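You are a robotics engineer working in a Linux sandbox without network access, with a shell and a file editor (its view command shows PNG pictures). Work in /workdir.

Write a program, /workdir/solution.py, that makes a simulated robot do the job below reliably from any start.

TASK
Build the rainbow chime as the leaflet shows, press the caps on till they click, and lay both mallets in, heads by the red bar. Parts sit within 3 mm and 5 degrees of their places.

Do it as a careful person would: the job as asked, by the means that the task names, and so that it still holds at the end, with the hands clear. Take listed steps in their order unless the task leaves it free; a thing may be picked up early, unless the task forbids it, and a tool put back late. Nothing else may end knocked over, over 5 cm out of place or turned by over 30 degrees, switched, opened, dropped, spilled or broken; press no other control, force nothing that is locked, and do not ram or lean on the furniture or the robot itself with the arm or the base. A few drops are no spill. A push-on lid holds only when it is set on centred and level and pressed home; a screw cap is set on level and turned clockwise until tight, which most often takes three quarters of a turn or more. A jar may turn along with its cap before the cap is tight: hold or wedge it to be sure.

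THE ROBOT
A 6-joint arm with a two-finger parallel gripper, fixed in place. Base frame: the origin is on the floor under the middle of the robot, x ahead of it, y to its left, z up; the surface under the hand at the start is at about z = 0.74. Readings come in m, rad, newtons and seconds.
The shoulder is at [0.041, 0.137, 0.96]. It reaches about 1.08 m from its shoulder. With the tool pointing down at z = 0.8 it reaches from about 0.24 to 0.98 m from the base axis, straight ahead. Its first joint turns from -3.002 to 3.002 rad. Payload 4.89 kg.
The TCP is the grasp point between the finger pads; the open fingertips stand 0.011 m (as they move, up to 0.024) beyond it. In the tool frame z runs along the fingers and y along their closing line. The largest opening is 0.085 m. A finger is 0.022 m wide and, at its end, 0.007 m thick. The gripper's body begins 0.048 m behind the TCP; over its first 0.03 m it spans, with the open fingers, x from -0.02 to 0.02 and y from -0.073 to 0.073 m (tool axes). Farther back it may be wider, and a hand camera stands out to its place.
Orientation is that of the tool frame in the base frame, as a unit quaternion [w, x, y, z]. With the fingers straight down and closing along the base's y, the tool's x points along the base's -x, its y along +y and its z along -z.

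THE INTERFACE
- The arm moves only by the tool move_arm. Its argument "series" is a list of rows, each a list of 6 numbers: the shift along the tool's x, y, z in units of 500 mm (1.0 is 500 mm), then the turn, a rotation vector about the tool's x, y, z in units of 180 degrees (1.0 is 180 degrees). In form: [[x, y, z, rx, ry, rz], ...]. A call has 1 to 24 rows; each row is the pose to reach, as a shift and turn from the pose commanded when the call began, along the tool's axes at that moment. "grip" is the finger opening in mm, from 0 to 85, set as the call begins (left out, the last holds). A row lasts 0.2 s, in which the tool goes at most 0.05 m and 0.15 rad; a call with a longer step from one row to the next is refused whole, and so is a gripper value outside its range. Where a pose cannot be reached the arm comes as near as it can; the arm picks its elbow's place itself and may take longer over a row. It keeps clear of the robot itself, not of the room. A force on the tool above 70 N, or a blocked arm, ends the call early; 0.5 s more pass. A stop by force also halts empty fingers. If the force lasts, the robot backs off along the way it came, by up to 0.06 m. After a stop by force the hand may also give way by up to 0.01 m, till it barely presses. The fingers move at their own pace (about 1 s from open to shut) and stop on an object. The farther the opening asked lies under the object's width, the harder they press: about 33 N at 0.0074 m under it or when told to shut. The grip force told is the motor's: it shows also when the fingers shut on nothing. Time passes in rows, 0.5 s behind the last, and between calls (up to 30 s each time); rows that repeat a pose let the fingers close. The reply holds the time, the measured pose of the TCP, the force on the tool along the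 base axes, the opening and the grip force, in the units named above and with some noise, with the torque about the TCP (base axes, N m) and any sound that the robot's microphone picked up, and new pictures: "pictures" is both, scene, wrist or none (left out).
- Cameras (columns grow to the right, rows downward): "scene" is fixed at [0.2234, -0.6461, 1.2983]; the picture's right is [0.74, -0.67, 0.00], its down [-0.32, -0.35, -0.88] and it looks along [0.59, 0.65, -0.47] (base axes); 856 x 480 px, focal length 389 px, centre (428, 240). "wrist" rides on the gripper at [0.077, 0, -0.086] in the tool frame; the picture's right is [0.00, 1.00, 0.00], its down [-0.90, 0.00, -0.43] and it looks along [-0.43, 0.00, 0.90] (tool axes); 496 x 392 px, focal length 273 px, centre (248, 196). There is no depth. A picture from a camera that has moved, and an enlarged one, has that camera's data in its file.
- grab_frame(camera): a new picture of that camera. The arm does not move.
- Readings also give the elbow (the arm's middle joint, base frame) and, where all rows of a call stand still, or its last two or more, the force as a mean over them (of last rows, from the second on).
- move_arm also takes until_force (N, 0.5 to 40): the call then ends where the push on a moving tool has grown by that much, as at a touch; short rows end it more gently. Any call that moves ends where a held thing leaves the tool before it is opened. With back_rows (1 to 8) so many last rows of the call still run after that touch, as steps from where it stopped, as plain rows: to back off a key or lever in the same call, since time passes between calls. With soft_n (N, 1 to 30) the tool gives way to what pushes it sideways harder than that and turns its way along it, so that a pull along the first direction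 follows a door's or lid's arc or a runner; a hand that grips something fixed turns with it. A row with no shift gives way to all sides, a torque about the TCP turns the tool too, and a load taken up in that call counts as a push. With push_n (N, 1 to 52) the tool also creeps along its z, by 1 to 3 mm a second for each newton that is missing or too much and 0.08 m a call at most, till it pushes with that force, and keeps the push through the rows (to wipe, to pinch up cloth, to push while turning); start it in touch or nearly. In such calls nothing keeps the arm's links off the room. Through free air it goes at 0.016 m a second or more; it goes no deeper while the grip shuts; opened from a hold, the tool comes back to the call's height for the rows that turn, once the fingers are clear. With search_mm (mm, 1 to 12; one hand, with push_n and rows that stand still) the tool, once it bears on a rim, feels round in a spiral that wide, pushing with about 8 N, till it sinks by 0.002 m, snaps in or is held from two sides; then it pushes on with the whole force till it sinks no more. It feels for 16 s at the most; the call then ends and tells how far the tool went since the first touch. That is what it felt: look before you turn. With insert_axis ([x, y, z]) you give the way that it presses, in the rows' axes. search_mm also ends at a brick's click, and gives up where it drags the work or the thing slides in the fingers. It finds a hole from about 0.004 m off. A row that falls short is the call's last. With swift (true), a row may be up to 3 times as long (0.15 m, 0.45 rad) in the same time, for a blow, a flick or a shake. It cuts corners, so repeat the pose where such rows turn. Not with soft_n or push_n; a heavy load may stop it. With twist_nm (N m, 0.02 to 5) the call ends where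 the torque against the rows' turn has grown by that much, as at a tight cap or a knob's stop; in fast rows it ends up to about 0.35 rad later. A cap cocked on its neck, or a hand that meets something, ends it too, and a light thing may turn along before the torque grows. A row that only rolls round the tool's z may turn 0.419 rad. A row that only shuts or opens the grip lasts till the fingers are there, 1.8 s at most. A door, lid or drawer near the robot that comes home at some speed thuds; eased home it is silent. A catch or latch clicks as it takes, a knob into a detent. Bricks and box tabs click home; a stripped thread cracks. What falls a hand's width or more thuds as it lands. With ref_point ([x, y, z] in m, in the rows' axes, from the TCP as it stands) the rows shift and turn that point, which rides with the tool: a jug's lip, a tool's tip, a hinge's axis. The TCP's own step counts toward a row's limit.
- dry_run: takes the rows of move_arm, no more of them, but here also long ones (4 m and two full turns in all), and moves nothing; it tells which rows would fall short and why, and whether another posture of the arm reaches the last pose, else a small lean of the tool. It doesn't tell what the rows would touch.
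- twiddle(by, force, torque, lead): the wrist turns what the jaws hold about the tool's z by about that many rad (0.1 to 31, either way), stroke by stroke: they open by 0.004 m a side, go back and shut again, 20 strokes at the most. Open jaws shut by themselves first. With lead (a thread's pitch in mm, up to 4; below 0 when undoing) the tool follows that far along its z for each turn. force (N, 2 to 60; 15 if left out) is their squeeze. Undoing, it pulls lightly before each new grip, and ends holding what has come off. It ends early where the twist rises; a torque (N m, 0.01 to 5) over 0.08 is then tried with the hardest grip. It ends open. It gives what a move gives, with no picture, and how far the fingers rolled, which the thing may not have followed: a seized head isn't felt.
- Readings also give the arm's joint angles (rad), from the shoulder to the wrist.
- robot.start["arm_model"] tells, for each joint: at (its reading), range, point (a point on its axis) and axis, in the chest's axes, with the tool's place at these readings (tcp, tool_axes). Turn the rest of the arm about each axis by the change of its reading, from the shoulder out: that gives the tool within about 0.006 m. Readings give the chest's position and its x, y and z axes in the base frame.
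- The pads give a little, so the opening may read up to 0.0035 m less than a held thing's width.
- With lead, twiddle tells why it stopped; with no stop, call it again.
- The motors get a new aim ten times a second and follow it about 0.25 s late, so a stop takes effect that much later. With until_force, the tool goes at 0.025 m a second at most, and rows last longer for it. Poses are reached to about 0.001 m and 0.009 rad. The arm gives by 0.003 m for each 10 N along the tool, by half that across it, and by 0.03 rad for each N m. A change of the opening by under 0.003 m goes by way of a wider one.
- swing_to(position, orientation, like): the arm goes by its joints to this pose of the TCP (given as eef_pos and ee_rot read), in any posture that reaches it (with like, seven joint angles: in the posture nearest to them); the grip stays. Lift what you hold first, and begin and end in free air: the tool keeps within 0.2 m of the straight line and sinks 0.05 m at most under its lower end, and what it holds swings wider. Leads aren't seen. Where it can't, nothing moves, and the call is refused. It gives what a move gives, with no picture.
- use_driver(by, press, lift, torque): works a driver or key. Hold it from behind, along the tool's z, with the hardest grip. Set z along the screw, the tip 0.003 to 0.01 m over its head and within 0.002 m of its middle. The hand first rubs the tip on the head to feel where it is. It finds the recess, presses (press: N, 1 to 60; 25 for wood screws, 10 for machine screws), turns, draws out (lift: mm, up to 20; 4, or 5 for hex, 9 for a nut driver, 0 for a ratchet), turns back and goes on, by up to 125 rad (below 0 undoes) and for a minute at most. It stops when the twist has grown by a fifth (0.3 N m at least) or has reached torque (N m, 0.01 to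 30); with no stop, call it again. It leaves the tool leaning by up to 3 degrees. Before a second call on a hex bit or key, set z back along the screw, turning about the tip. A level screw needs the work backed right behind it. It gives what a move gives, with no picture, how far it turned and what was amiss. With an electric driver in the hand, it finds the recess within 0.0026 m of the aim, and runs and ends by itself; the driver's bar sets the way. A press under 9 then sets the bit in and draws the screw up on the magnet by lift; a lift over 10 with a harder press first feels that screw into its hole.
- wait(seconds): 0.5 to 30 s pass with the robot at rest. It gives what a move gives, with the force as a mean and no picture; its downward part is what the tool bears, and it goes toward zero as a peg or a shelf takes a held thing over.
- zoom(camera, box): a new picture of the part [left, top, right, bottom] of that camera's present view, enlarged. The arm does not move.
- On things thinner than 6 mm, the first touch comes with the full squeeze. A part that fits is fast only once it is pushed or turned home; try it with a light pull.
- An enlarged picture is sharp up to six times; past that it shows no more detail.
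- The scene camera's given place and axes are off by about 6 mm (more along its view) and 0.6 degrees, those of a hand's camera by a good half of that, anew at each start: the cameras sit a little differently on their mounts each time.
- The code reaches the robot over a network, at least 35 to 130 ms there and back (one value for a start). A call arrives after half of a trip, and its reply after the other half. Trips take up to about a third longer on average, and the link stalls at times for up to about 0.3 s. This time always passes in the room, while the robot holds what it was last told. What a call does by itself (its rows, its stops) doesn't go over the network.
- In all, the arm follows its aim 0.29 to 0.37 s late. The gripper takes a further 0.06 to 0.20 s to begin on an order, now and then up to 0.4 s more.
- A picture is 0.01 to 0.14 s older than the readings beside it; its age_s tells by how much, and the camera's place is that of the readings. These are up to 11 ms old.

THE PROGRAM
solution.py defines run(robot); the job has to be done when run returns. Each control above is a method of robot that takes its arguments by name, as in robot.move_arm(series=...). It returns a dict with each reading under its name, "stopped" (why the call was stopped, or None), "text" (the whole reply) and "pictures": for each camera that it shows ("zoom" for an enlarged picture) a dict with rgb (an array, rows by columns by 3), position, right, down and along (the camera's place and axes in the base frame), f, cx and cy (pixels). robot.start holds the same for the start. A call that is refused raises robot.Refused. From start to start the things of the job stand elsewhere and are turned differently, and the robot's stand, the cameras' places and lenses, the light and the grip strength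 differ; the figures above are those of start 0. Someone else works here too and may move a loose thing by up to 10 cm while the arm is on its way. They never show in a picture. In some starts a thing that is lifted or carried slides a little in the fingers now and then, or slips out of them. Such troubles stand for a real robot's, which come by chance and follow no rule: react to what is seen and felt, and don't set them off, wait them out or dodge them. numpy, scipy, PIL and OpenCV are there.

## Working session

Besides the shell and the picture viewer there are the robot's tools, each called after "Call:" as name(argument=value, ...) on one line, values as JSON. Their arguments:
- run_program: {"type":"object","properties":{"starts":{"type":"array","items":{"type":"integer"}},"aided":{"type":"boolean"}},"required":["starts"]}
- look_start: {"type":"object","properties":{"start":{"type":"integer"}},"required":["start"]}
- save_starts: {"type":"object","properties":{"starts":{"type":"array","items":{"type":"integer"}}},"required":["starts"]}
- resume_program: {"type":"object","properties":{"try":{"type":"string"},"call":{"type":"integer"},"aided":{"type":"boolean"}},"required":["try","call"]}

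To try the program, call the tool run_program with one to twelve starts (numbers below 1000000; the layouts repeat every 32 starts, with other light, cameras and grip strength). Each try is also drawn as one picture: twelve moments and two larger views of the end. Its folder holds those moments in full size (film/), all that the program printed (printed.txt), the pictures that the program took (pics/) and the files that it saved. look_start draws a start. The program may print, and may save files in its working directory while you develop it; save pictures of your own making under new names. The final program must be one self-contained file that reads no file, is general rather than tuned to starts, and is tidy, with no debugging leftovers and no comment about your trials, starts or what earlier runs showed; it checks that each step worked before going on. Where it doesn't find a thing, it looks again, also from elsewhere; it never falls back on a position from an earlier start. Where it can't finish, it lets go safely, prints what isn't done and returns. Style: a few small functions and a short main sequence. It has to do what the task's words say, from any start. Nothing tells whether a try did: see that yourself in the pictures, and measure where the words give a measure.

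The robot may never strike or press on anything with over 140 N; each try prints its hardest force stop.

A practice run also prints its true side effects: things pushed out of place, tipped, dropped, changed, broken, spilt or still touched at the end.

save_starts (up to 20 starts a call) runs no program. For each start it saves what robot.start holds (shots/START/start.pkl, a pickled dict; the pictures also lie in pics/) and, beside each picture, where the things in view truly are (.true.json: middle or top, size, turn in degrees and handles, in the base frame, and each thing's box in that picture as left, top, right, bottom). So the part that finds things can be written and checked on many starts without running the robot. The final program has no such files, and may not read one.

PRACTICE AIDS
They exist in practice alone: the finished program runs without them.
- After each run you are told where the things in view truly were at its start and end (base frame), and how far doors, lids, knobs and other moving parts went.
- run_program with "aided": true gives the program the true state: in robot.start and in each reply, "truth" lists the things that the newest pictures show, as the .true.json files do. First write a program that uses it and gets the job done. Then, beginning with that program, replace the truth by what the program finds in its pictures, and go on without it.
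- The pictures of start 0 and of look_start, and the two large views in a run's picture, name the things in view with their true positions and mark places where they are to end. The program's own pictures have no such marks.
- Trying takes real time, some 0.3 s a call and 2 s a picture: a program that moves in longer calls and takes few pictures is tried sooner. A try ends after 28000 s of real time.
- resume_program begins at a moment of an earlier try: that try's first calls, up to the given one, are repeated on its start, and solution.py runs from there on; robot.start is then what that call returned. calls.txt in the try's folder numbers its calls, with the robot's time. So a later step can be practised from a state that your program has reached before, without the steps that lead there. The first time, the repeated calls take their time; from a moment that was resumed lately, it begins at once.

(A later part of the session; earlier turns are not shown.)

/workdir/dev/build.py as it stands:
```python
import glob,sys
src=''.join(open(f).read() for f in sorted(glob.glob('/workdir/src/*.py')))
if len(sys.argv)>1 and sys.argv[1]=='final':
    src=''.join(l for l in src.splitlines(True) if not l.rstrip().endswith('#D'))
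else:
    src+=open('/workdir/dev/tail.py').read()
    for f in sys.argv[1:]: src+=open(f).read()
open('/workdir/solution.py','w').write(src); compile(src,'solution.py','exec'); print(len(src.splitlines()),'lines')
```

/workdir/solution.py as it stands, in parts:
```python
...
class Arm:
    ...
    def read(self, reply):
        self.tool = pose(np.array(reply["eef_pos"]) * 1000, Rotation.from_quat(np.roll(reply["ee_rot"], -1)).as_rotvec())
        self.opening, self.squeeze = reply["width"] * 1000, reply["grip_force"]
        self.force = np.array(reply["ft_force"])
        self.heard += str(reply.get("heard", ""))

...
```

Call:
run_program(starts=[107,101,102,103,104,105,106,108,109,110,111,130])

```text
start 107: the program ran to its end; ended at 985 s after 747 calls; force stops 0; side effects: none; picture: runs/028_start107/film.png
truly, at the start (base frame, m): chime base middle [0.839, 0.114, 0.769], turned 89.0 degrees; cork strip middle [0.812, -0.117, 0.754], turned 0.0 degrees; cork strip middle [0.812, -0.164, 0.754], turned 0.0 degrees; red chime bar middle [0.853, 0.417, 0.754], turned -99.0 degrees; orange chime bar middle [0.705, 0.44, 0.754], turned -99.0 degrees; yellow chime bar middle [0.952, 0.403, 0.754], turned -99.0 degrees; green chime bar middle [0.754, 0.432, 0.754], turned -99.0 degrees; teal chime bar middle [0.655, 0.447, 0.754], turned -99.0 degrees; blue chime bar middle [0.902, 0.41, 0.754], turned -99.0 degrees; purple chime bar middle [0.804, 0.425, 0.754], turned -99.0 degrees; mallet cradle middle [0.667, -0.052, 0.754], turned 88.0 degrees; mallet cradle middle [0.719, -0.297, 0.754], turned 134.0 degrees; chime mallet middle [0.642, 0.126, 0.764], turned -90.0 degrees; chime mallet middle [0.679, 0.126, 0.764], turned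 -90.0 degrees; pin cap middle [0.881, -0.25, 0.747], turned 173.0 degrees; pin cap middle [0.972, -0.321, 0.747], turned -111.0 degrees
truly, at the end (base frame, m): chime base middle [0.838, 0.114, 0.769], turned 89.0 degrees; cork strip middle [0.765, 0.115, 0.776], turned 86.0 degrees; cork strip middle [0.832, 0.114, 0.776], turned -89.0 degrees; red chime bar middle [0.795, -0.012, 0.784], turned 179.0 degrees; orange chime bar middle [0.796, 0.031, 0.784], turned 179.0 degrees; yellow chime bar middle [0.797, 0.072, 0.784], turned 178.0 degrees; green chime bar middle [0.798, 0.115, 0.784], turned 179.0 degrees; teal chime bar middle [0.799, 0.156, 0.784], turned 179.0 degrees; blue chime bar middle [0.8, 0.198, 0.784], turned 179.0 degrees; purple chime bar middle [0.801, 0.241, 0.784], turned 178.0 degrees; mallet cradle middle [0.911, 0.047, 0.764], turned 89.0 degrees; mallet cradle middle [0.914, 0.177, 0.764], turned 89.0 degrees; chime mallet middle [0.897, 0.106, 0.774], turned 89.0 degrees; chime mallet middle [0.931, 0.103, 0.774], turned 89.0 degrees; pin cap middle [0.771, 0.199, 0.797], turned -98.0 degrees; pin cap middle [0.759, 0.032, 0.797], turned -78.0 degrees
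troubles 3 calls 748

start 101: the program ran to its end; ended at 921 s after 697 calls; force stops 0; side effects: none; picture: runs/028_start101/film.png
truly, at the start (base frame, m): chime base middle [0.816, 0.118, 0.769], turned -80.0 degrees; cork strip middle [0.767, -0.115, 0.754], turned -3.0 degrees; cork strip middle [0.764, -0.162, 0.754], turned -3.0 degrees; red chime bar middle [0.825, 0.382, 0.754], turned -87.0 degrees; orange chime bar middle [0.675, 0.374, 0.754], turned -87.0 degrees; yellow chime bar middle [0.925, 0.387, 0.754], turned -87.0 degrees; green chime bar middle [0.725, 0.377, 0.754], turned -87.0 degrees; teal chime bar middle [0.625, 0.372, 0.754], turned -87.0 degrees; blue chime bar middle [0.875, 0.384, 0.754], turned -87.0 degrees; purple chime bar middle [0.775, 0.379, 0.754], turned -87.0 degrees; mallet cradle middle [0.566, -0.081, 0.754], turned -10.0 degrees; mallet cradle middle [1.042, -0.268, 0.754], turned 11.0 degrees; chime mallet middle [0.605, 0.114, 0.764], turned -87.0 degrees; chime mallet middle [0.642, 0.116, 0.764], turned -87.0 degrees; pin cap middle [0.979, -0.189, 0.747], turned -33.0 degrees; pin cap middle [0.871, -0.333, 0.747], turned 60.0 degrees
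truly, at the end (base frame, m): chime base middle [0.816, 0.118, 0.769], turned -80.0 degrees; cork strip middle [0.889, 0.131, 0.776], turned -83.0 degrees; cork strip middle [0.823, 0.119, 0.776], turned -78.0 degrees; red chime bar middle [0.834, 0.25, 0.784], turned -170.0 degrees; orange chime bar middle [0.842, 0.208, 0.784], turned -170.0 degrees; yellow chime bar middle [0.848, 0.166, 0.784], turned -170.0 degrees; green chime bar middle [0.856, 0.126, 0.784], turned -170.0 degrees; teal chime bar middle [0.862, 0.084, 0.784], turned -170.0 degrees; blue chime bar middle [0.87, 0.041, 0.784], turned -170.0 degrees; purple chime bar middle [0.877, 0.0, 0.784], turned -170.0 degrees; mallet cradle middle [0.733, 0.169, 0.764], turned 100.0 degrees; mallet cradle middle [0.754, 0.041, 0.764], turned -80.0 degrees; chime mallet middle [0.76, 0.115, 0.774], turned -81.0 degrees; chime mallet middle [0.726, 0.108, 0.774], turned -80.0 degrees; pin cap middle [0.899, 0.047, 0.797], turned 6.0 degrees; pin cap middle [0.889, 0.131, 0.797], turned 86.0 degrees
troubles 0 calls 698

start 102: the program ran to its end; ended at 966 s after 728 calls; force stops 0; side effects: none; picture: runs/028_start102/film.png
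truly, at the start (base frame, m): chime base middle [0.745, 0.08, 0.769], turned -92.0 degrees; cork strip middle [0.779, -0.139, 0.754], turned -2.0 degrees; cork strip middle [0.778, -0.186, 0.754], turned -2.0 degrees; red chime bar middle [0.77, 0.369, 0.754], turned -79.0 degrees; orange chime bar middle [0.623, 0.341, 0.754], turned -79.0 degrees; yellow chime bar middle [0.869, 0.388, 0.754], turned -79.0 degrees; green chime bar middle [0.672, 0.35, 0.754], turned -79.0 degrees; teal chime bar middle [0.574, 0.331, 0.754], turned -79.0 degrees; blue chime bar middle [0.819, 0.379, 0.754], turned -79.0 degrees; purple chime bar middle [0.721, 0.36, 0.754], turned -79.0 degrees; mallet cradle middle [0.554, -0.139, 0.754], turned 148.0 degrees; mallet cradle middle [0.674, -0.402, 0.754], turned -1.0 degrees; chime mallet middle [0.54, 0.048, 0.764], turned -92.0 degrees; chime mallet middle [0.576, 0.047, 0.764], turned -92.0 degrees; pin cap middle [0.942, -0.264, 0.747], turned 106.0 degrees; pin cap middle [0.918, -0.311, 0.747], turned -104.0 degrees
truly, at the end (base frame, m): chime base middle [0.745, 0.079, 0.769], turned -92.0 degrees; cork strip middle [0.819, 0.077, 0.776], turned 85.0 degrees; cork strip middle [0.751, 0.08, 0.776], turned -90.0 degrees; red chime bar middle [0.79, 0.204, 0.784], turned 178.0 degrees; orange chime bar middle [0.788, 0.162, 0.784], turned 178.0 degrees; yellow chime bar middle [0.787, 0.12, 0.784], turned 178.0 degrees; green chime bar middle [0.784, 0.078, 0.784], turned 178.0 degrees; teal chime bar middle [0.783, 0.036, 0.784], turned 178.0 degrees; blue chime bar middle [0.782, -0.006, 0.784], turned 178.0 degrees; purple chime bar middle [0.781, -0.048, 0.784], turned 178.0 degrees; mallet cradle middle [0.673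, 0.148, 0.764], turned 88.0 degrees; mallet cradle middle [0.668, 0.017, 0.764], turned 87.0 degrees; chime mallet middle [0.688, 0.089, 0.774], turned -92.0 degrees; chime mallet middle [0.655, 0.09, 0.774], turned -92.0 degrees; pin cap middle [0.808, -0.049, 0.797], turned 106.0 degrees; pin cap middle [0.811, -0.007, 0.797], turned -86.0 degrees
troubles 1 calls 729

start 103: the program ran to its end; ended at 957 s after 705 calls; force stops 0; side effects: none; picture: runs/028_start103/film.png
truly, at the start (base frame, m): chime base middle [0.78, 0.098, 0.769], turned -101.0 degrees; cork strip middle [0.712, -0.117, 0.754], turned 0.0 degrees; cork strip middle [0.712, -0.164, 0.754], turned 0.0 degrees; red chime bar middle [0.768, 0.409, 0.754], turned -97.0 degrees; orange chime bar middle [0.619, 0.427, 0.754], turned -97.0 degrees; yellow chime bar middle [0.868, 0.397, 0.754], turned -97.0 degrees; green chime bar middle [0.669, 0.421, 0.754], turned -97.0 degrees; teal chime bar middle [0.57, 0.433, 0.754], turned -97.0 degrees; blue chime bar middle [0.818, 0.403, 0.754], turned -97.0 degrees; purple chime bar middle [0.719, 0.415, 0.754], turned -97.0 degrees; mallet cradle middle [0.572, -0.249, 0.754], turned -92.0 degrees; mallet cradle middle [0.68, -0.287, 0.754], turned -105.0 degrees; chime mallet middle [0.549, 0.061, 0.764], turned -93.0 degrees; chime mallet middle [0.586, 0.059, 0.764], turned -93.0 degrees; pin cap middle [0.86, -0.225, 0.747], turned -129.0 degrees; pin cap middle [0.952, -0.286, 0.747], turned -32.0 degrees
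truly, at the end (base frame, m): chime base middle [0.782, 0.098, 0.769], turned -101.0 degrees; cork strip middle [0.855, 0.084, 0.776], turned 77.0 degrees; cork strip middle [0.788, 0.097, 0.776], turned 82.0 degrees; red chime bar middle [0.846, 0.215, 0.784], turned 169.0 degrees; orange chime bar middle [0.837, 0.173, 0.784], turned 169.0 degrees; yellow chime bar middle [0.83, 0.132, 0.784], turned 169.0 degrees; green chime bar middle [0.821, 0.091, 0.784], turned 169.0 degrees; teal chime bar middle [0.813, 0.05, 0.784], turned 169.0 degrees; blue chime bar middle [0.806, 0.008, 0.784], turned 169.0 degrees; purple chime bar middle [0.797, -0.033, 0.784], turned 169.0 degrees; mallet cradle middle [0.722, 0.176, 0.764], turned -101.0 degrees; mallet cradle middle [0.698, 0.048, 0.764], turned -101.0 degrees; chime mallet middle [0.728, 0.116, 0.774], turned -100.0 degrees; chime mallet middle [0.695, 0.124, 0.774], turned -101.0 degrees; pin cap middle [0.845, 0.043, 0.797], turned -109.0 degrees; pin cap middle [0.825, -0.039, 0.797], turned -14.0 degrees
troubles 0 calls 706

start 104: the program ran to its end; ended at 972 s after 697 calls; force stops 0; side effects: none; picture: runs/028_start104/film.png
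truly, at the start (base frame, m): chime base middle [0.738, 0.124, 0.769], turned -92.0 degrees; cork strip middle [0.66, -0.116, 0.754], turned 0.0 degrees; cork strip middle [0.661, -0.163, 0.754], turned 0.0 degrees; red chime bar middle [0.705, 0.408, 0.754], turned -98.0 degrees; orange chime bar middle [0.556, 0.429, 0.754], turned -98.0 degrees; yellow chime bar middle [0.804, 0.394, 0.754], turned -98.0 degrees; green chime bar middle [0.606, 0.422, 0.754], turned -98.0 degrees; teal chime bar middle [0.507, 0.436, 0.754], turned -98.0 degrees; blue chime bar middle [0.754, 0.401, 0.754], turned -98.0 degrees; purple chime bar middle [0.655, 0.415, 0.754], turned -98.0 degrees; mallet cradle middle [0.54, -0.265, 0.754], turned 175.0 degrees; mallet cradle middle [0.587, -0.25, 0.754], turned 173.0 degrees; chime mallet middle [0.486, 0.02, 0.764], turned -83.0 degrees; chime mallet middle [0.522, 0.024, 0.764], turned -83.0 degrees; pin cap middle [0.732, -0.22, 0.747], turned 168.0 degrees; pin cap middle [0.795, -0.27, 0.747], turned -107.0 degrees
truly, at the end (base frame, m): chime base middle [0.738, 0.123, 0.769], turned -92.0 degrees; cork strip middle [0.812, 0.121, 0.776], turned 86.0 degrees; cork strip middle [0.745, 0.123, 0.776], turned -89.0 degrees; red chime bar middle [0.783, 0.249, 0.784], turned 178.0 degrees; orange chime bar middle [0.781, 0.206, 0.784], turned 178.0 degrees; yellow chime bar middle [0.78, 0.165, 0.784], turned 178.0 degrees; green chime bar middle [0.778, 0.122, 0.784], turned 179.0 degrees; teal chime bar middle [0.778, 0.08, 0.784], turned 179.0 degrees; blue chime bar middle [0.776, 0.038, 0.784], turned 178.0 degrees; purple chime bar middle [0.775, -0.004, 0.784], turned 178.0 degrees; mallet cradle middle [0.666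, 0.19, 0.764], turned -92.0 degrees; mallet cradle middle [0.662, 0.06, 0.764], turned -92.0 degrees; chime mallet middle [0.682, 0.133, 0.774], turned -92.0 degrees; chime mallet middle [0.647, 0.132, 0.774], turned -92.0 degrees; pin cap middle [0.812, 0.122, 0.797], turned -166.0 degrees; pin cap middle [0.803, -0.004, 0.797], turned -92.0 degrees
troubles 0 calls 698

start 105: the program ran to its end; ended at 929 s after 697 calls; force stops 0; side effects: none; picture: runs/028_start105/film.png
truly, at the start (base frame, m): chime base middle [0.788, -0.06, 0.769], turned -91.0 degrees; cork strip middle [0.762, -0.267, 0.754], turned 0.0 degrees; cork strip middle [0.762, -0.314, 0.754], turned 0.0 degrees; red chime bar middle [0.848, 0.23, 0.754], turned -106.0 degrees; orange chime bar middle [0.704, 0.271, 0.754], turned -106.0 degrees; yellow chime bar middle [0.944, 0.203, 0.754], turned -106.0 degrees; green chime bar middle [0.752, 0.258, 0.754], turned -106.0 degrees; teal chime bar middle [0.656, 0.285, 0.754], turned -106.0 degrees; blue chime bar middle [0.896, 0.216, 0.754], turned -106.0 degrees; purple chime bar middle [0.8, 0.244, 0.754], turned -106.0 degrees; mallet cradle middle [0.634, -0.366, 0.754], turned 73.0 degrees; mallet cradle middle [0.715, -0.447, 0.754], turned 119.0 degrees; chime mallet middle [0.581, -0.027, 0.764], turned -91.0 degrees; chime mallet middle [0.618, -0.027, 0.764], turned -91.0 degrees; pin cap middle [0.889, -0.393, 0.747], turned -19.0 degrees; pin cap middle [0.928, -0.4, 0.747], turned 148.0 degrees
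truly, at the end (base frame, m): chime base middle [0.788, -0.06, 0.769], turned -91.0 degrees; cork strip middle [0.862, -0.061, 0.776], turned -93.0 degrees; cork strip middle [0.795, -0.06, 0.776], turned -88.0 degrees; red chime bar middle [0.829, 0.066, 0.784], turned 179.0 degrees; orange chime bar middle [0.829, 0.024, 0.784], turned 179.0 degrees; yellow chime bar middle [0.829, -0.018, 0.784], turned 179.0 degrees; green chime bar middle [0.827, -0.06, 0.784], turned 179.0 degrees; teal chime bar middle [0.828, -0.102, 0.784], turned 180.0 degrees; blue chime bar middle [0.827, -0.144, 0.784], turned 180.0 degrees; purple chime bar middle [0.827, -0.187, 0.784], turned 180.0 degrees; mallet cradle middle [0.715, 0.006, 0.764], turned 89.0 degrees; mallet cradle middle [0.713, -0.124, 0.764], turned 89.0 degrees; chime mallet middle [0.733, -0.052, 0.774], turned -91.0 degrees; chime mallet middle [0.699, -0.052, 0.774], turned -91.0 degrees; pin cap middle [0.86, -0.103, 0.797], turned -5.0 degrees; pin cap middle [0.855, -0.187, 0.797], turned -174.0 degrees
troubles 3 calls 698

start 106: the program ran to its end; ended at 897 s after 672 calls; force stops 0; side effects: none; picture: runs/028_start106/film.png
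truly, at the start (base frame, m): chime base middle [0.778, -0.014, 0.769], turned -93.0 degrees; cork strip middle [0.697, -0.213, 0.754], turned 2.0 degrees; cork strip middle [0.699, -0.26, 0.754], turned 2.0 degrees; red chime bar middle [0.781, 0.267, 0.754], turned -98.0 degrees; orange chime bar middle [0.632, 0.288, 0.754], turned -98.0 degrees; yellow chime bar middle [0.88, 0.253, 0.754], turned -98.0 degrees; green chime bar middle [0.682, 0.281, 0.754], turned -98.0 degrees; teal chime bar middle [0.583, 0.295, 0.754], turned -98.0 degrees; blue chime bar middle [0.83, 0.26, 0.754], turned -98.0 degrees; purple chime bar middle [0.731, 0.274, 0.754], turned -98.0 degrees; mallet cradle middle [0.667, -0.379, 0.754], turned 176.0 degrees; mallet cradle middle [0.856, -0.409, 0.754], turned -116.0 degrees; chime mallet middle [0.545, 0.094, 0.764], turned -98.0 degrees; chime mallet middle [0.581, 0.088, 0.764], turned -98.0 degrees; pin cap middle [0.879, -0.321, 0.747], turned 63.0 degrees; pin cap middle [0.793, -0.393, 0.747], turned -120.0 degrees
truly, at the end (base frame, m): chime base middle [0.778, -0.014, 0.769], turned -93.0 degrees; cork strip middle [0.852, -0.018, 0.776], turned -96.0 degrees; cork strip middle [0.784, -0.014, 0.776], turned -91.0 degrees; red chime bar middle [0.825, 0.11, 0.784], turned 177.0 degrees; orange chime bar middle [0.822, 0.068, 0.784], turned 177.0 degrees; yellow chime bar middle [0.82, 0.026, 0.784], turned 177.0 degrees; green chime bar middle [0.818, -0.016, 0.784], turned 177.0 degrees; teal chime bar middle [0.815, -0.058, 0.784], turned 177.0 degrees; blue chime bar middle [0.813, -0.1, 0.784], turned 177.0 degrees; purple chime bar middle [0.811, -0.142, 0.784], turned 177.0 degrees; mallet cradle middle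 [0.708, 0.055, 0.764], turned -93.0 degrees; mallet cradle middle [0.701, -0.075, 0.764], turned -93.0 degrees; chime mallet middle [0.721, -0.003, 0.774], turned -93.0 degrees; chime mallet middle [0.688, -0.001, 0.774], turned -93.0 degrees; pin cap middle [0.839, -0.144, 0.797], turned 75.0 degrees; pin cap middle [0.852, -0.018, 0.797], turned -95.0 degrees
troubles 0 calls 673

start 108: the program ran to its end; ended at 940 s after 713 calls; force stops 0; side effects: none; picture: runs/028_start108/film.png
truly, at the start (base frame, m): chime base middle [0.853, 0.004, 0.769], turned -92.0 degrees; cork strip middle [0.786, -0.218, 0.754], turned 1.0 degrees; cork strip middle [0.787, -0.265, 0.754], turned 1.0 degrees; red chime bar middle [0.814, 0.258, 0.754], turned -79.0 degrees; orange chime bar middle [0.667, 0.23, 0.754], turned -79.0 degrees; yellow chime bar middle [0.912, 0.277, 0.754], turned -79.0 degrees; green chime bar middle [0.716, 0.24, 0.754], turned -79.0 degrees; teal chime bar middle [0.617, 0.221, 0.754], turned -79.0 degrees; blue chime bar middle [0.863, 0.268, 0.754], turned -79.0 degrees; purple chime bar middle [0.765, 0.249, 0.754], turned -79.0 degrees; mallet cradle middle [0.708, -0.45, 0.754], turned 165.0 degrees; mallet cradle middle [0.644, -0.329, 0.754], turned 173.0 degrees; chime mallet middle [0.653, 0.033, 0.764], turned -83.0 degrees; chime mallet middle [0.689, 0.037, 0.764], turned -83.0 degrees; pin cap middle [0.857, -0.352, 0.747], turned 89.0 degrees; pin cap middle [0.958, -0.364, 0.747], turned 106.0 degrees
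truly, at the end (base frame, m): chime base middle [0.853, 0.004, 0.769], turned -92.0 degrees; cork strip middle [0.926, 0.002, 0.776], turned -94.0 degrees; cork strip middle [0.86, 0.004, 0.776], turned -89.0 degrees; red chime bar middle [0.897, 0.129, 0.784], turned -2.0 degrees; orange chime bar middle [0.896, 0.086, 0.784], turned -2.0 degrees; yellow chime bar middle [0.894, 0.045, 0.784], turned -2.0 degrees; green chime bar middle [0.893, 0.003, 0.784], turned -2.0 degrees; teal chime bar middle [0.892, -0.038, 0.784], turned -2.0 degrees; blue chime bar middle [0.891, -0.08, 0.784], turned -2.0 degrees; purple chime bar middle [0.89, -0.124, 0.784], turned -2.0 degrees; mallet cradle middle [0.777, -0.059, 0.764], turned -92.0 degrees; mallet cradle middle [0.781, 0.071, 0.764], turned -92.0 degrees; chime mallet middle [0.796, 0.013, 0.774], turned -92.0 degrees; chime mallet middle [0.763, 0.015, 0.774], turned -92.0 degrees; pin cap middle [0.93, 0.044, 0.797], turned 121.0 degrees; pin cap middle [0.921, -0.082, 0.797], turned 121.0 degrees
troubles 0 calls 714

start 109: the program ran to its end; ended at 886 s after 672 calls; force stops 0; side effects: none; picture: runs/028_start109/film.png
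truly, at the start (base frame, m): chime base middle [0.696, -0.023, 0.769], turned -92.0 degrees; cork strip middle [0.632, -0.235, 0.754], turned -2.0 degrees; cork strip middle [0.631, -0.282, 0.754], turned -2.0 degrees; red chime bar middle [0.742, 0.295, 0.754], turned -80.0 degrees; orange chime bar middle [0.595, 0.269, 0.754], turned -80.0 degrees; yellow chime bar middle [0.841, 0.313, 0.754], turned -80.0 degrees; green chime bar middle [0.644, 0.278, 0.754], turned -80.0 degrees; teal chime bar middle [0.545, 0.26, 0.754], turned -80.0 degrees; blue chime bar middle [0.792, 0.304, 0.754], turned -80.0 degrees; purple chime bar middle [0.693, 0.287, 0.754], turned -80.0 degrees; mallet cradle middle [0.571, -0.464, 0.754], turned 69.0 degrees; mallet cradle middle [0.589, -0.393, 0.754], turned -97.0 degrees; chime mallet middle [0.506, 0.037, 0.764], turned -90.0 degrees; chime mallet middle [0.543, 0.037, 0.764], turned -90.0 degrees; bar rest middle [0.693, 0.287, 0.745], turned 10.0 degrees; mallet rest middle [0.524, 0.029, 0.754], turned -90.0 degrees
truly, at the end (base frame, m): chime base middle [0.696, -0.023, 0.769], turned -92.0 degrees; cork strip middle [0.77, -0.026, 0.776], turned -94.0 degrees; cork strip middle [0.703, -0.023, 0.776], turned -89.0 degrees; red chime bar middle [0.74, 0.101, 0.784], turned 178.0 degrees; orange chime bar middle [0.739, 0.059, 0.784], turned 178.0 degrees; yellow chime bar middle [0.737, 0.018, 0.784], turned 178.0 degrees; green chime bar middle [0.736, -0.024, 0.784], turned 178.0 degrees; teal chime bar middle [0.735, -0.066, 0.784], turned 178.0 degrees; blue chime bar middle [0.734, -0.109, 0.784], turned 178.0 degrees; purple chime bar middle [0.732, -0.151, 0.784], turned 178.0 degrees; mallet cradle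 middle [0.62, -0.086, 0.764], turned 88.0 degrees; mallet cradle middle [0.624, 0.044, 0.764], turned -92.0 degrees; chime mallet middle [0.639, -0.015, 0.774], turned -92.0 degrees; chime mallet middle [0.606, -0.013, 0.774], turned -92.0 degrees; pin cap middle [0.766, -0.067, 0.797], turned -107.0 degrees; pin cap middle [0.76, -0.151, 0.797], turned -45.0 degrees
troubles 0 calls 673

start 110: the program ran to its end; ended at 984 s after 702 calls; force stops 0; side effects: none; picture: runs/028_start110/film.png
truly, at the start (base frame, m): chime base middle [0.892, 0.016, 0.769], turned -96.0 degrees; cork strip middle [0.846, -0.194, 0.754], turned 4.0 degrees; cork strip middle [0.849, -0.24, 0.754], turned 4.0 degrees; red chime bar middle [0.86, 0.319, 0.754], turned -79.0 degrees; orange chime bar middle [0.713, 0.29, 0.754], turned -79.0 degrees; yellow chime bar middle [0.958, 0.339, 0.754], turned -79.0 degrees; green chime bar middle [0.762, 0.3, 0.754], turned -79.0 degrees; teal chime bar middle [0.664, 0.28, 0.754], turned -79.0 degrees; blue chime bar middle [0.909, 0.329, 0.754], turned -79.0 degrees; purple chime bar middle [0.811, 0.309, 0.754], turned -79.0 degrees; mallet cradle middle [0.835, -0.426, 0.754], turned -180.0 degrees; mallet cradle middle [0.641, -0.472, 0.754], turned -165.0 degrees; chime mallet middle [0.645, 0.054, 0.764], turned -88.0 degrees; chime mallet middle [0.681, 0.056, 0.764], turned -88.0 degrees; pin cap middle [1.0, -0.328, 0.747], turned 33.0 degrees; pin cap middle [0.975, -0.427, 0.747], turned 127.0 degrees
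truly, at the end (base frame, m): chime base middle [0.893, 0.016, 0.769], turned -96.0 degrees; cork strip middle [0.967, 0.009, 0.776], turned -98.0 degrees; cork strip middle [0.899, 0.016, 0.776], turned -93.0 degrees; red chime bar middle [0.946, 0.138, 0.784], turned 174.0 degrees; orange chime bar middle [0.941, 0.096, 0.784], turned -6.0 degrees; yellow chime bar middle [0.936, 0.054, 0.784], turned 174.0 degrees; green chime bar middle [0.932, 0.013, 0.784], turned 174.0 degrees; teal chime bar middle [0.928, -0.03, 0.784], turned 174.0 degrees; blue chime bar middle [0.923, -0.072, 0.784], turned 174.0 degrees; purple chime bar middle [0.919, -0.114, 0.784], turned 174.0 degrees; mallet cradle middle [0.812, -0.041, 0.764], turned -96.0 degrees; mallet cradle middle [0.826, 0.089, 0.764], turned -96.0 degrees; chime mallet middle [0.837, 0.029, 0.774], turned -96.0 degrees; chime mallet middle [0.804, 0.032, 0.774], turned -96.0 degrees; pin cap middle [0.953, -0.074, 0.797], turned 55.0 degrees; pin cap middle [0.947, -0.116, 0.797], turned 134.0 degrees
troubles 0 calls 703

start 111: the program ran to its end; ended at 970 s after 713 calls; force stops 0; side effects: none; picture: runs/028_start111/film.png
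truly, at the start (base frame, m): chime base middle [0.759, 0.005, 0.769], turned -88.0 degrees; cork strip middle [0.656, -0.208, 0.754], turned 5.0 degrees; cork strip middle [0.66, -0.255, 0.754], turned 5.0 degrees; red chime bar middle [0.833, 0.333, 0.754], turned -72.0 degrees; orange chime bar middle [0.69, 0.287, 0.754], turned -72.0 degrees; yellow chime bar middle [0.928, 0.364, 0.754], turned -72.0 degrees; green chime bar middle [0.738, 0.303, 0.754], turned -72.0 degrees; teal chime bar middle [0.642, 0.272, 0.754], turned -72.0 degrees; blue chime bar middle [0.88, 0.349, 0.754], turned -72.0 degrees; purple chime bar middle [0.785, 0.318, 0.754], turned -72.0 degrees; mallet cradle middle [0.624, -0.395, 0.754], turned -90.0 degrees; mallet cradle middle [0.561, -0.339, 0.754], turned 169.0 degrees; chime mallet middle [0.549, 0.04, 0.764], turned -85.0 degrees; chime mallet middle [0.585, 0.043, 0.764], turned -85.0 degrees; pin cap middle [0.862, -0.26, 0.747], turned 117.0 degrees; pin cap middle [0.739, -0.361, 0.747], turned -44.0 degrees
truly, at the end (base frame, m): chime base middle [0.759, 0.005, 0.769], turned -88.0 degrees; cork strip middle [0.832, 0.007, 0.776], turned -90.0 degrees; cork strip middle [0.766, 0.005, 0.776], turned -85.0 degrees; red chime bar middle [0.794, 0.132, 0.784], turned 2.0 degrees; orange chime bar middle [0.795, 0.091, 0.784], turned 2.0 degrees; yellow chime bar middle [0.798, 0.048, 0.784], turned 2.0 degrees; green chime bar middle [0.798, 0.006, 0.784], turned 2.0 degrees; teal chime bar middle [0.8, -0.036, 0.784], turned 2.0 degrees; blue chime bar middle [0.802, -0.077, 0.784], turned 2.0 degrees; purple chime bar middle [0.804, -0.12, 0.784], turned 2.0 degrees; mallet cradle middle [0.687, -0.063,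 0.764], turned -88.0 degrees; mallet cradle middle [0.683, 0.067, 0.764], turned -88.0 degrees; chime mallet middle [0.702, 0.01, 0.774], turned -88.0 degrees; chime mallet middle [0.668, 0.008, 0.774], turned -88.0 degrees; pin cap middle [0.832, 0.05, 0.797], turned 30.0 degrees; pin cap middle [0.832, -0.034, 0.797], turned -73.0 degrees
troubles 0 calls 714

start 130: the program ran to its end; ended at 869 s after 654 calls; force stops 0; side effects: none; picture: runs/028_start130/film.png
truly, at the start (base frame, m): chime base middle [0.769, 0.124, 0.769], turned 88.0 degrees; cork strip middle [0.739, -0.109, 0.754], turned 12.0 degrees; cork strip middle [0.749, -0.155, 0.754], turned 12.0 degrees; red chime bar middle [0.802, 0.397, 0.754], turned -82.0 degrees; orange chime bar middle [0.654, 0.377, 0.754], turned -82.0 degrees; yellow chime bar middle [0.901, 0.411, 0.754], turned -82.0 degrees; green chime bar middle [0.703, 0.383, 0.754], turned -82.0 degrees; teal chime bar middle [0.604, 0.37, 0.754], turned -82.0 degrees; blue chime bar middle [0.852, 0.404, 0.754], turned -82.0 degrees; purple chime bar middle [0.753, 0.39, 0.754], turned -82.0 degrees; mallet cradle middle [0.573, -0.275, 0.754], turned 39.0 degrees; mallet cradle middle [0.806, -0.348, 0.754], turned 22.0 degrees; chime mallet middle [0.58, 0.135, 0.764], turned -89.0 degrees; chime mallet middle [0.616, 0.136, 0.764], turned -89.0 degrees; pin cap middle [0.571, -0.109, 0.747], turned 154.0 degrees; bar rest middle [0.753, 0.39, 0.745], turned 8.0 degrees
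truly, at the end (base frame, m): chime base middle [0.768, 0.124, 0.769], turned 88.0 degrees; cork strip middle [0.695, 0.127, 0.776], turned 85.0 degrees; cork strip middle [0.763, 0.124, 0.776], turned -89.0 degrees; red chime bar middle [0.724, -0.001, 0.784], turned 178.0 degrees; orange chime bar middle [0.725, 0.041, 0.784], turned 178.0 degrees; yellow chime bar middle [0.727, 0.084, 0.784], turned 178.0 degrees; green chime bar middle [0.729, 0.125, 0.784], turned 178.0 degrees; teal chime bar middle [0.729, 0.167, 0.784], turned 178.0 degrees; blue chime bar middle [0.731, 0.209, 0.784], turned 178.0 degrees; purple chime bar middle [0.733, 0.251, 0.784], turned 178.0 degrees; mallet cradle middle [0.84, 0.057, 0.764], turned 88.0 degrees; mallet cradle middle [0.844, 0.187, 0.764], turned 88.0 degrees; chime mallet middle [0.826, 0.115, 0.774], turned 88.0 degrees; chime mallet middle [0.86, 0.113, 0.774], turned 88.0 degrees; pin cap middle [0.688, 0.042, 0.797], turned 161.0 degrees; pin cap middle [0.685, 0.001, 0.797], turned 143.0 degrees
troubles 0 calls 655
```

```bash
cd /workdir/dev; cat > ends.py <<'E'
import sys,glob,cv2,numpy as np
ims=[]
for d in sorted(glob.glob(f'/workdir/runs/{sys.argv[1]}*')):
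    fs=sorted(glob.glob(d+'/pics/*wrist*.png')+glob.glob(d+'/pics/*wrist*.jpg'))
    im=cv2.imread(fs[-1])[:300,50:446]; im=cv2.resize(im,(380,288)); cv2.putText(im,d.split('start')[1],(3,15),0,.55,(0,255,255),2); ims.append(im)
while len(ims)%4: ims.append(ims[0]*0)
cv2.imwrite('/workdir/tmp/m.png',np.vstack([np.hstack(ims[i:i+4]) for i in range(0,len(ims),4)]))
E
ls ../runs/028_start130/pics | tail -4; ls ../runs/028_start130/film | tail -5; python ends.py 028; python odd.py 028 125 | grep -v -E "hold|inspect [^c]|plan|seated|pregrasp|^==" | head -40
```

```text
707_zoom.json
707_zoom.png
708_zoom.json
708_zoom.png
07_394s.png
08_543s.png
09_668s.png
10_782s.png
11_869s.png
cradle 804.5 c607 p213 felt [ 0.05 -1.43 -0.59] [-0.5 -0.3 0.9]
mallet 921.2 c697 p244 end cpu 50 low inspects 0
cap    485.4 c360 p126 STOP stopped in row 9: the held thing left the tool; the commanded pose is now the measured one
cap    485.4 c360 p126 TROUBLE cap 0.3 [767.9 55.8 845.8 -0.1 0.2 -12.4]
cradle 847.4 c639 p220 felt [ 0.31 -0.08 -0.19] [ 1.2 0.3 -0.4]
mallet 965.9 c728 p251 end cpu 44 low inspects 0
cork   96.0 c62 p26 felt [ 1.86 -0.32 -0.2 ] [ 0.5 -0.8 -0.2]
cork   126.9 c86 p33 base check [-0.91 1.69 -0.11 0.01 -0. 0.09] 0.84
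cork   130.2 c88 p34 overview [-0.63 1.58 0.05 -0. -0. 0.12] 0.85
cradle 800.5 c590 p204 felt [-0.64 -0.71 0.9 ] [ 0.5 -0.4 0.7]
cradle 809.5 c599 p208 inspect cradle [ 680.1 -287.1 752.5 -0.2 0. 164.8] 0.54
mallet 956.5 c705 p243 end cpu 51 low inspects 0
mallet 971.8 c697 p239 end cpu 41 low inspects 0
cap    645.5 c479 p172 TROUBLE cap 26.1 [ 972.2 -449.1 792.9 0.3 -40. -28.7]
cap    682.7 c510 p183 overview [ 0.45 -1.43 -0.04 0. 0. 0.06] 0.86
cradle 726.4 c551 p205 TROUBLE cradle 0.0 [ 633.6 -365.4 851.3 -0.1 -0. -17.6]
cradle 783.7 c594 p219 TROUBLE cradle 0.2 [ 714.7 -446.2 852.4 -0.4 0.2 28.2]
mallet 928.5 c697 p258 end cpu 54 low inspects 0
mallet 896.9 c672 p239 end cpu 41 low inspects 0
teal   329.6 c245 p84 TROUBLE teal bar 0.0 [654.8 448.2 842. -1.9 0.1 81.2]
cap    516.5 c390 p138 TROUBLE cap 25.8 [ 830.5 -213.4 800.3 -0.3 0. -41.3]
cap    577.8 c440 p152 TROUBLE cap 0.0 [ 804.9 -291.1 844.3 -0. 0.1 -31.7]
mallet 985.3 c747 p263 end cpu 58 low inspects 0
cradle 779.2 c590 p200 felt [-0.09 0.21 -0.21] [-0.1 0.8 0.9]
mallet 940.1 c713 p239 end cpu 41 low inspects 0
mallet 886.0 c672 p240 end cpu 43 low inspects 0
mallet 984.0 c702 p241 end cpu 49 low inspects 0
mallet 970.1 c713 p241 end cpu 44 low inspects 0
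purple 406.7 c296 p103 overview [-0.37 -1.08 0.02 -0. 0. -0.04] 0.81
mallet 869.1 c654 p241 end cpu 45 low inspects 0
```

View /workdir/tmp/m.png

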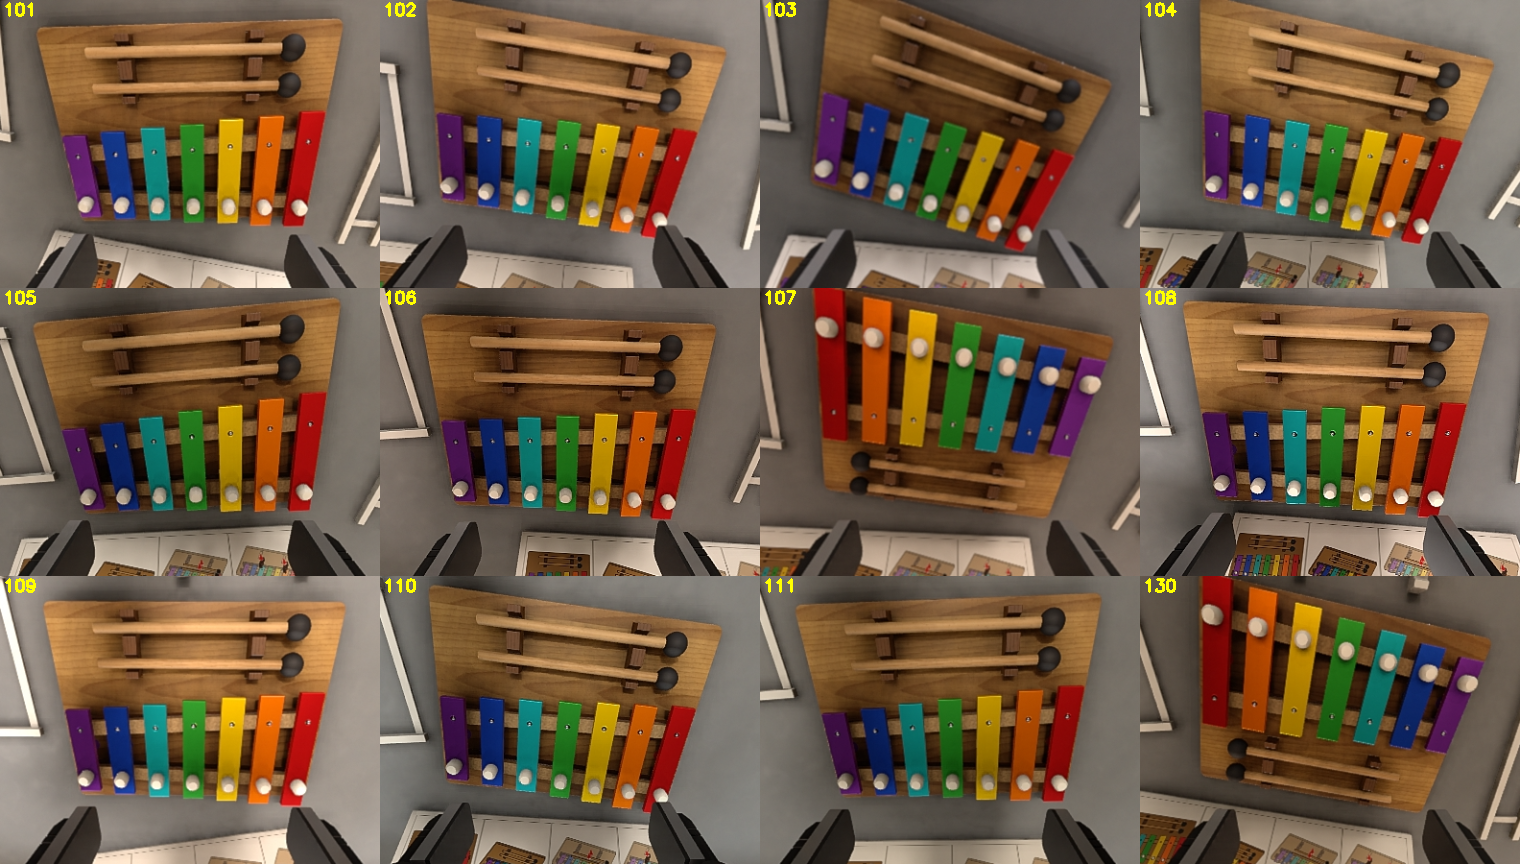

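```bash
cd /workdir; awk '$1>636 && $1<668' runs/028_start105/notes.txt | grep -v -E "spot|base check" | cut -c1-150; for r in 028_start107 027_start76 027_start97 027_start98 024_start70; do n=$(grep -n -m1 "TROUBLE cap 2[56]" runs/$r/notes.txt | cut -d: -f1); echo $r; sed -n "$((n-3)),$((n+16))p" runs/$r/notes.txt | grep -E "inspect|pregrasp" | head -4 | cut -c1-100; done; grep -c . /dev/null; grep -h "inspect cap" runs/009_start9/notes.txt runs/016_start41/notes.txt | cut -c1-90 | grep -E "\[ ?(99|100)"
```

```text
 640.3 c476 p171 inspect cap [1000.  -464.3  747.4    0.2    0.     1.7] 0.83
 640.3 c476 p171 plan cap True [ 992.  -460.   767.     0.2  -40.   -28.4] [0.5  0.87 0.  ] 4.9 9.2
 645.5 c479 p172 pregrasp [ 0.9  -2.34  0.1 ] 0.09 [-0.02 -0.    0.02 -0.03  0.03  2.33] 0.58
 645.5 c479 p172 TROUBLE cap 26.1 [ 972.2 -449.1  792.9    0.3  -40.   -28.7]
 654.5 c490 p178 inspect cap [ 944.4 -394.7  747.6    0.    -0.     1.1] 0.79
 654.5 c490 p178 plan cap True [ 942.1 -393.4  767.8    0.1  -18.   -28.9] [0.5  0.87 0.  ] 1.3 2.0
 658.2 c493 p179 pregrasp [ 0.05 -0.01 -0.46] 0.81 [ 0.17 -0.02 -0.43 -0.15 -0.08  0.19] 0.8
 663.2 c496 p179 gripped 14.9 37.8 [-0.27 -0.38  0.34] [0.6 0.5 0.6]
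 664.8 c498 p180 hold [-0.08  0.23  0.03] [ 0.17 -0.1  -0.14] [0.72] 0.72 14.9
028_start107
 512.4 c387 p137 inspect cap [ 829.3 -214.3  747.4   -0.3   -0.1    3.8] 0.79
 516.5 c390 p138 pregrasp [0.81 0.62 0.02] 0.11 [ 0.    0.   -0.01 -0.03  0.   -0.41] 0.55
 521.2 c397 p142 inspect cap [ 880.6 -249.9  747.2   -0.3   -0.1   -0.1] 0.75
 526.5 c400 p143 pregrasp [ 0.3   0.12 -0.35] 0.75 [ 0.28 -0.16 -0.77  0.18  0.13 -2.27] 0.77
027_start76
 500.3 c363 p140 inspect cap [ 764.9 -372.4  747.5   -0.    -0.3   -0.2] 0.79
 504.3 c366 p141 pregrasp [ 0.19 -0.6  -0.01] 0.1 [ 0.01 -0.02  0.01 -0.06 -0.05 -0.3 ] 0.56
 514.2 c377 p147 inspect cap [ 683.7 -337.7  747.7   -0.2   -0.4    1.6] 0.74
 518.5 c380 p148 pregrasp [ 0.19 -0.   -0.07] 0.76 [ 0.1   0.01 -0.04  0.    0.06 -2.02] 0.74
027_start97
 509.6 c370 p134 inspect cap [ 583.7 -348.   748.4   -0.5   -0.2    4.1] 0.75
 513.7 c373 p135 pregrasp [-0.14  0.11 -0.  ] 0.08 [-0.   -0.01 -0.01 -0.04 -0.01 -4.82] 0.53
 523.1 c384 p141 inspect cap [ 607.1 -424.2  747.6   -0.2   -0.2    0.8] 0.75
 527.4 c387 p142 pregrasp [ 0.29 -0.06 -0.44] 0.79 [ 0.13  0.04 -0.17  0.16 -0.09  5.16] 0.77
027_start98
 498.3 c377 p133 pregrasp [0.1  0.29 0.39] 0.72 [-0.01  0.23  0.48  0.18 -0.15 -0.45] 0.76
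 517.6 c396 p139 inspect cap [ 739.3 -224.8  747.2   -0.2   -0.2    2.1] 0.77
 521.2 c399 p140 pregrasp [-0.25 -0.02 -0.06] 0.72 [-0.01 -0.04 -0.32 -0.05  0.2   0.47] 0.75
024_start70
 643.4 c468 p162 pregrasp [ 0.42  0.19 -0.81] 0.74 [-0.04  0.26  0.18  0.44 -0.41  4.25] 0.79
 660.8 c484 p166 inspect cap [ 873.8 -242.5  746.9  -91.1   58.8  -14.3] 0.8
 671.1 c487 p167 pregrasp [-0.15  0.02 -0.66] 0.79 [-0.41 -0.13  0.06  0.1  -0.29  0.02] 0.86
 696.8 c504 p171 inspect cap [ 557.4 -244.7  747.7   -0.2   -0.1   -2.6] 0.78
0
 590.2 c407 p123 inspect cap [1000.1 -464.   747.1    0.     0.2   -0.5] 0.81
 962.2 c696 p225 inspect cap [1000.  -464.2  747.2   -0.1   -0.     1. ] 0.79
```

```bash
cd /workdir/dev; python build.py final; cd ..; awk 'length>120 {print FILENAME": "FNR": "length": "$0}' solution.py | cut -c1-190; python - <<'E'
import ast,re,collections
src=open('/workdir/solution.py').read(); t=ast.parse(src)
words=collections.Counter(re.findall(r'[A-Za-z_]\w*',src))
print('once:',[n for n in {x.name for x in ast.walk(t) if isinstance(x,(ast.FunctionDef,ast.ClassDef))}|{x.id for x in ast.walk(t) if isinstance(x,ast.Name) and isinstance(x.ctx,ast.Store)}|{x.attr for x in ast.walk(t) if isinstance(x,ast.Attribute) and isinstance(x.ctx,ast.Store)}|{a.asname or a.name for x in ast.walk(t) if isinstance(x,(ast.Import,ast.ImportFrom)) for a in x.names} if words[n]<2])
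for f in ast.walk(t):
    if isinstance(f,ast.FunctionDef):
        st={x.id for x in ast.walk(f) if isinstance(x,ast.Name) and isinstance(x.ctx,ast.Store)}|{a.arg for a in f.args.args}
        ld={x.id for x in ast.walk(f) if isinstance(x,ast.Name) and isinstance(x.ctx,ast.Load)}
        if st-ld-{'_','self'}: print(f.name,'unused',st-ld-{'_','self'})
fs=[(f.end_lineno-f.lineno+1,f.name) for f in ast.walk(t) if isinstance(f,ast.FunctionDef)]
print(len(fs),sorted(fs)[::-1][:10])
E
grep -n -E "note\(|show\(|\.raw|#D|open\(|pickle" solution.py
```

```text
1318 lines
solution.py: 131: 124:     paint = ((hue - spread - 6, hue - spread, hue + spread, hue + spread + 6), (palest, palest + .25, 2, 3), (.2, .4, 8, 9))
solution.py: 177: 121: LEAFLET_FOOT = Shape("leaflet", [box((-210, 210), (-15, 15), (0, 1))], [(ANY_HUE, (-2, -1, .3, .45), (1.1, 1.35, 8, 9))])
solution.py: 269: 122:     return np.float32(np.prod([np.interp(view.hsv[..., i], ramp, (0, 1, 1, 0)) for i, ramp in enumerate(colour)], axis=0))
solution.py: 330: 126:     maps = [from_above(views, [likeness(view, colour) for view in views], grid, screens) for colour in shape.colours + [GREY]]
solution.py: 423: 123:         change = -np.linalg.solve(slopes.T * robust @ slopes + np.eye(len(step)), slopes.T * robust @ miss + step / spread)
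solution.py: 463: 122:     discord = max(np.mean(abs(misses([m], frame) - misses([m], own))) * norm(own[:3, 3] - m["view"].eye) / m["view"].focal
solution.py: 533: 125:         return np.r_[tool[:3, 3], lean, ahead + (np.arctan2(level[1, 0], level[0, 0]) - ahead + np.pi) % (2 * np.pi) - np.pi]
solution.py: 563: 121:         self.tool = pose(np.array(reply["eef_pos"]) * 1000, Rotation.from_quat(np.roll(reply["ee_rot"], -1)).as_rotvec())
solution.py: 609: 121:         reply = self.robot.move_arm(series=[[0] * 6] * 2, push_n=8, search_mm=3, insert_axis=(-self.aim[2, :3]).tolist())
solution.py: 684: 134:         for lean, roll, less, shift in itertools.product(LEANS, [0] if shape is CAP else ROLLS, (0, 1, 2.5, 4, 6), either_way(.5, 1)):
solution.py: 763: 122:         return np.vstack([self.leaflet] + [cloud(place.shape, self.base @ place.frame) for place in FIXTURES + self.done])
solution.py: 973: 125:     grid, screens = box(range(-140, 141, 2), range(-20, 21, 2), [8]).reshape(-1, 21, 3), bench.screens(bench.base[2, 3] + 17)
solution.py: 1012: 123:     grid = floor_grid(np.r_[frame[:2, 3], bench.table + np.clip(height + shape.size[2] / 2, 8, 24)], 140, 4).reshape(-1, 3)
once: ['run']
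127 [(32, 'take'), (30, 'fetch'), (26, 'put'), (23, 'grasps'), (22, 'spot'), (20, 'calibrate'), (19, 'recognise'), (19, 'outline'), (18, 'measure'), (17, 'rake')]
```

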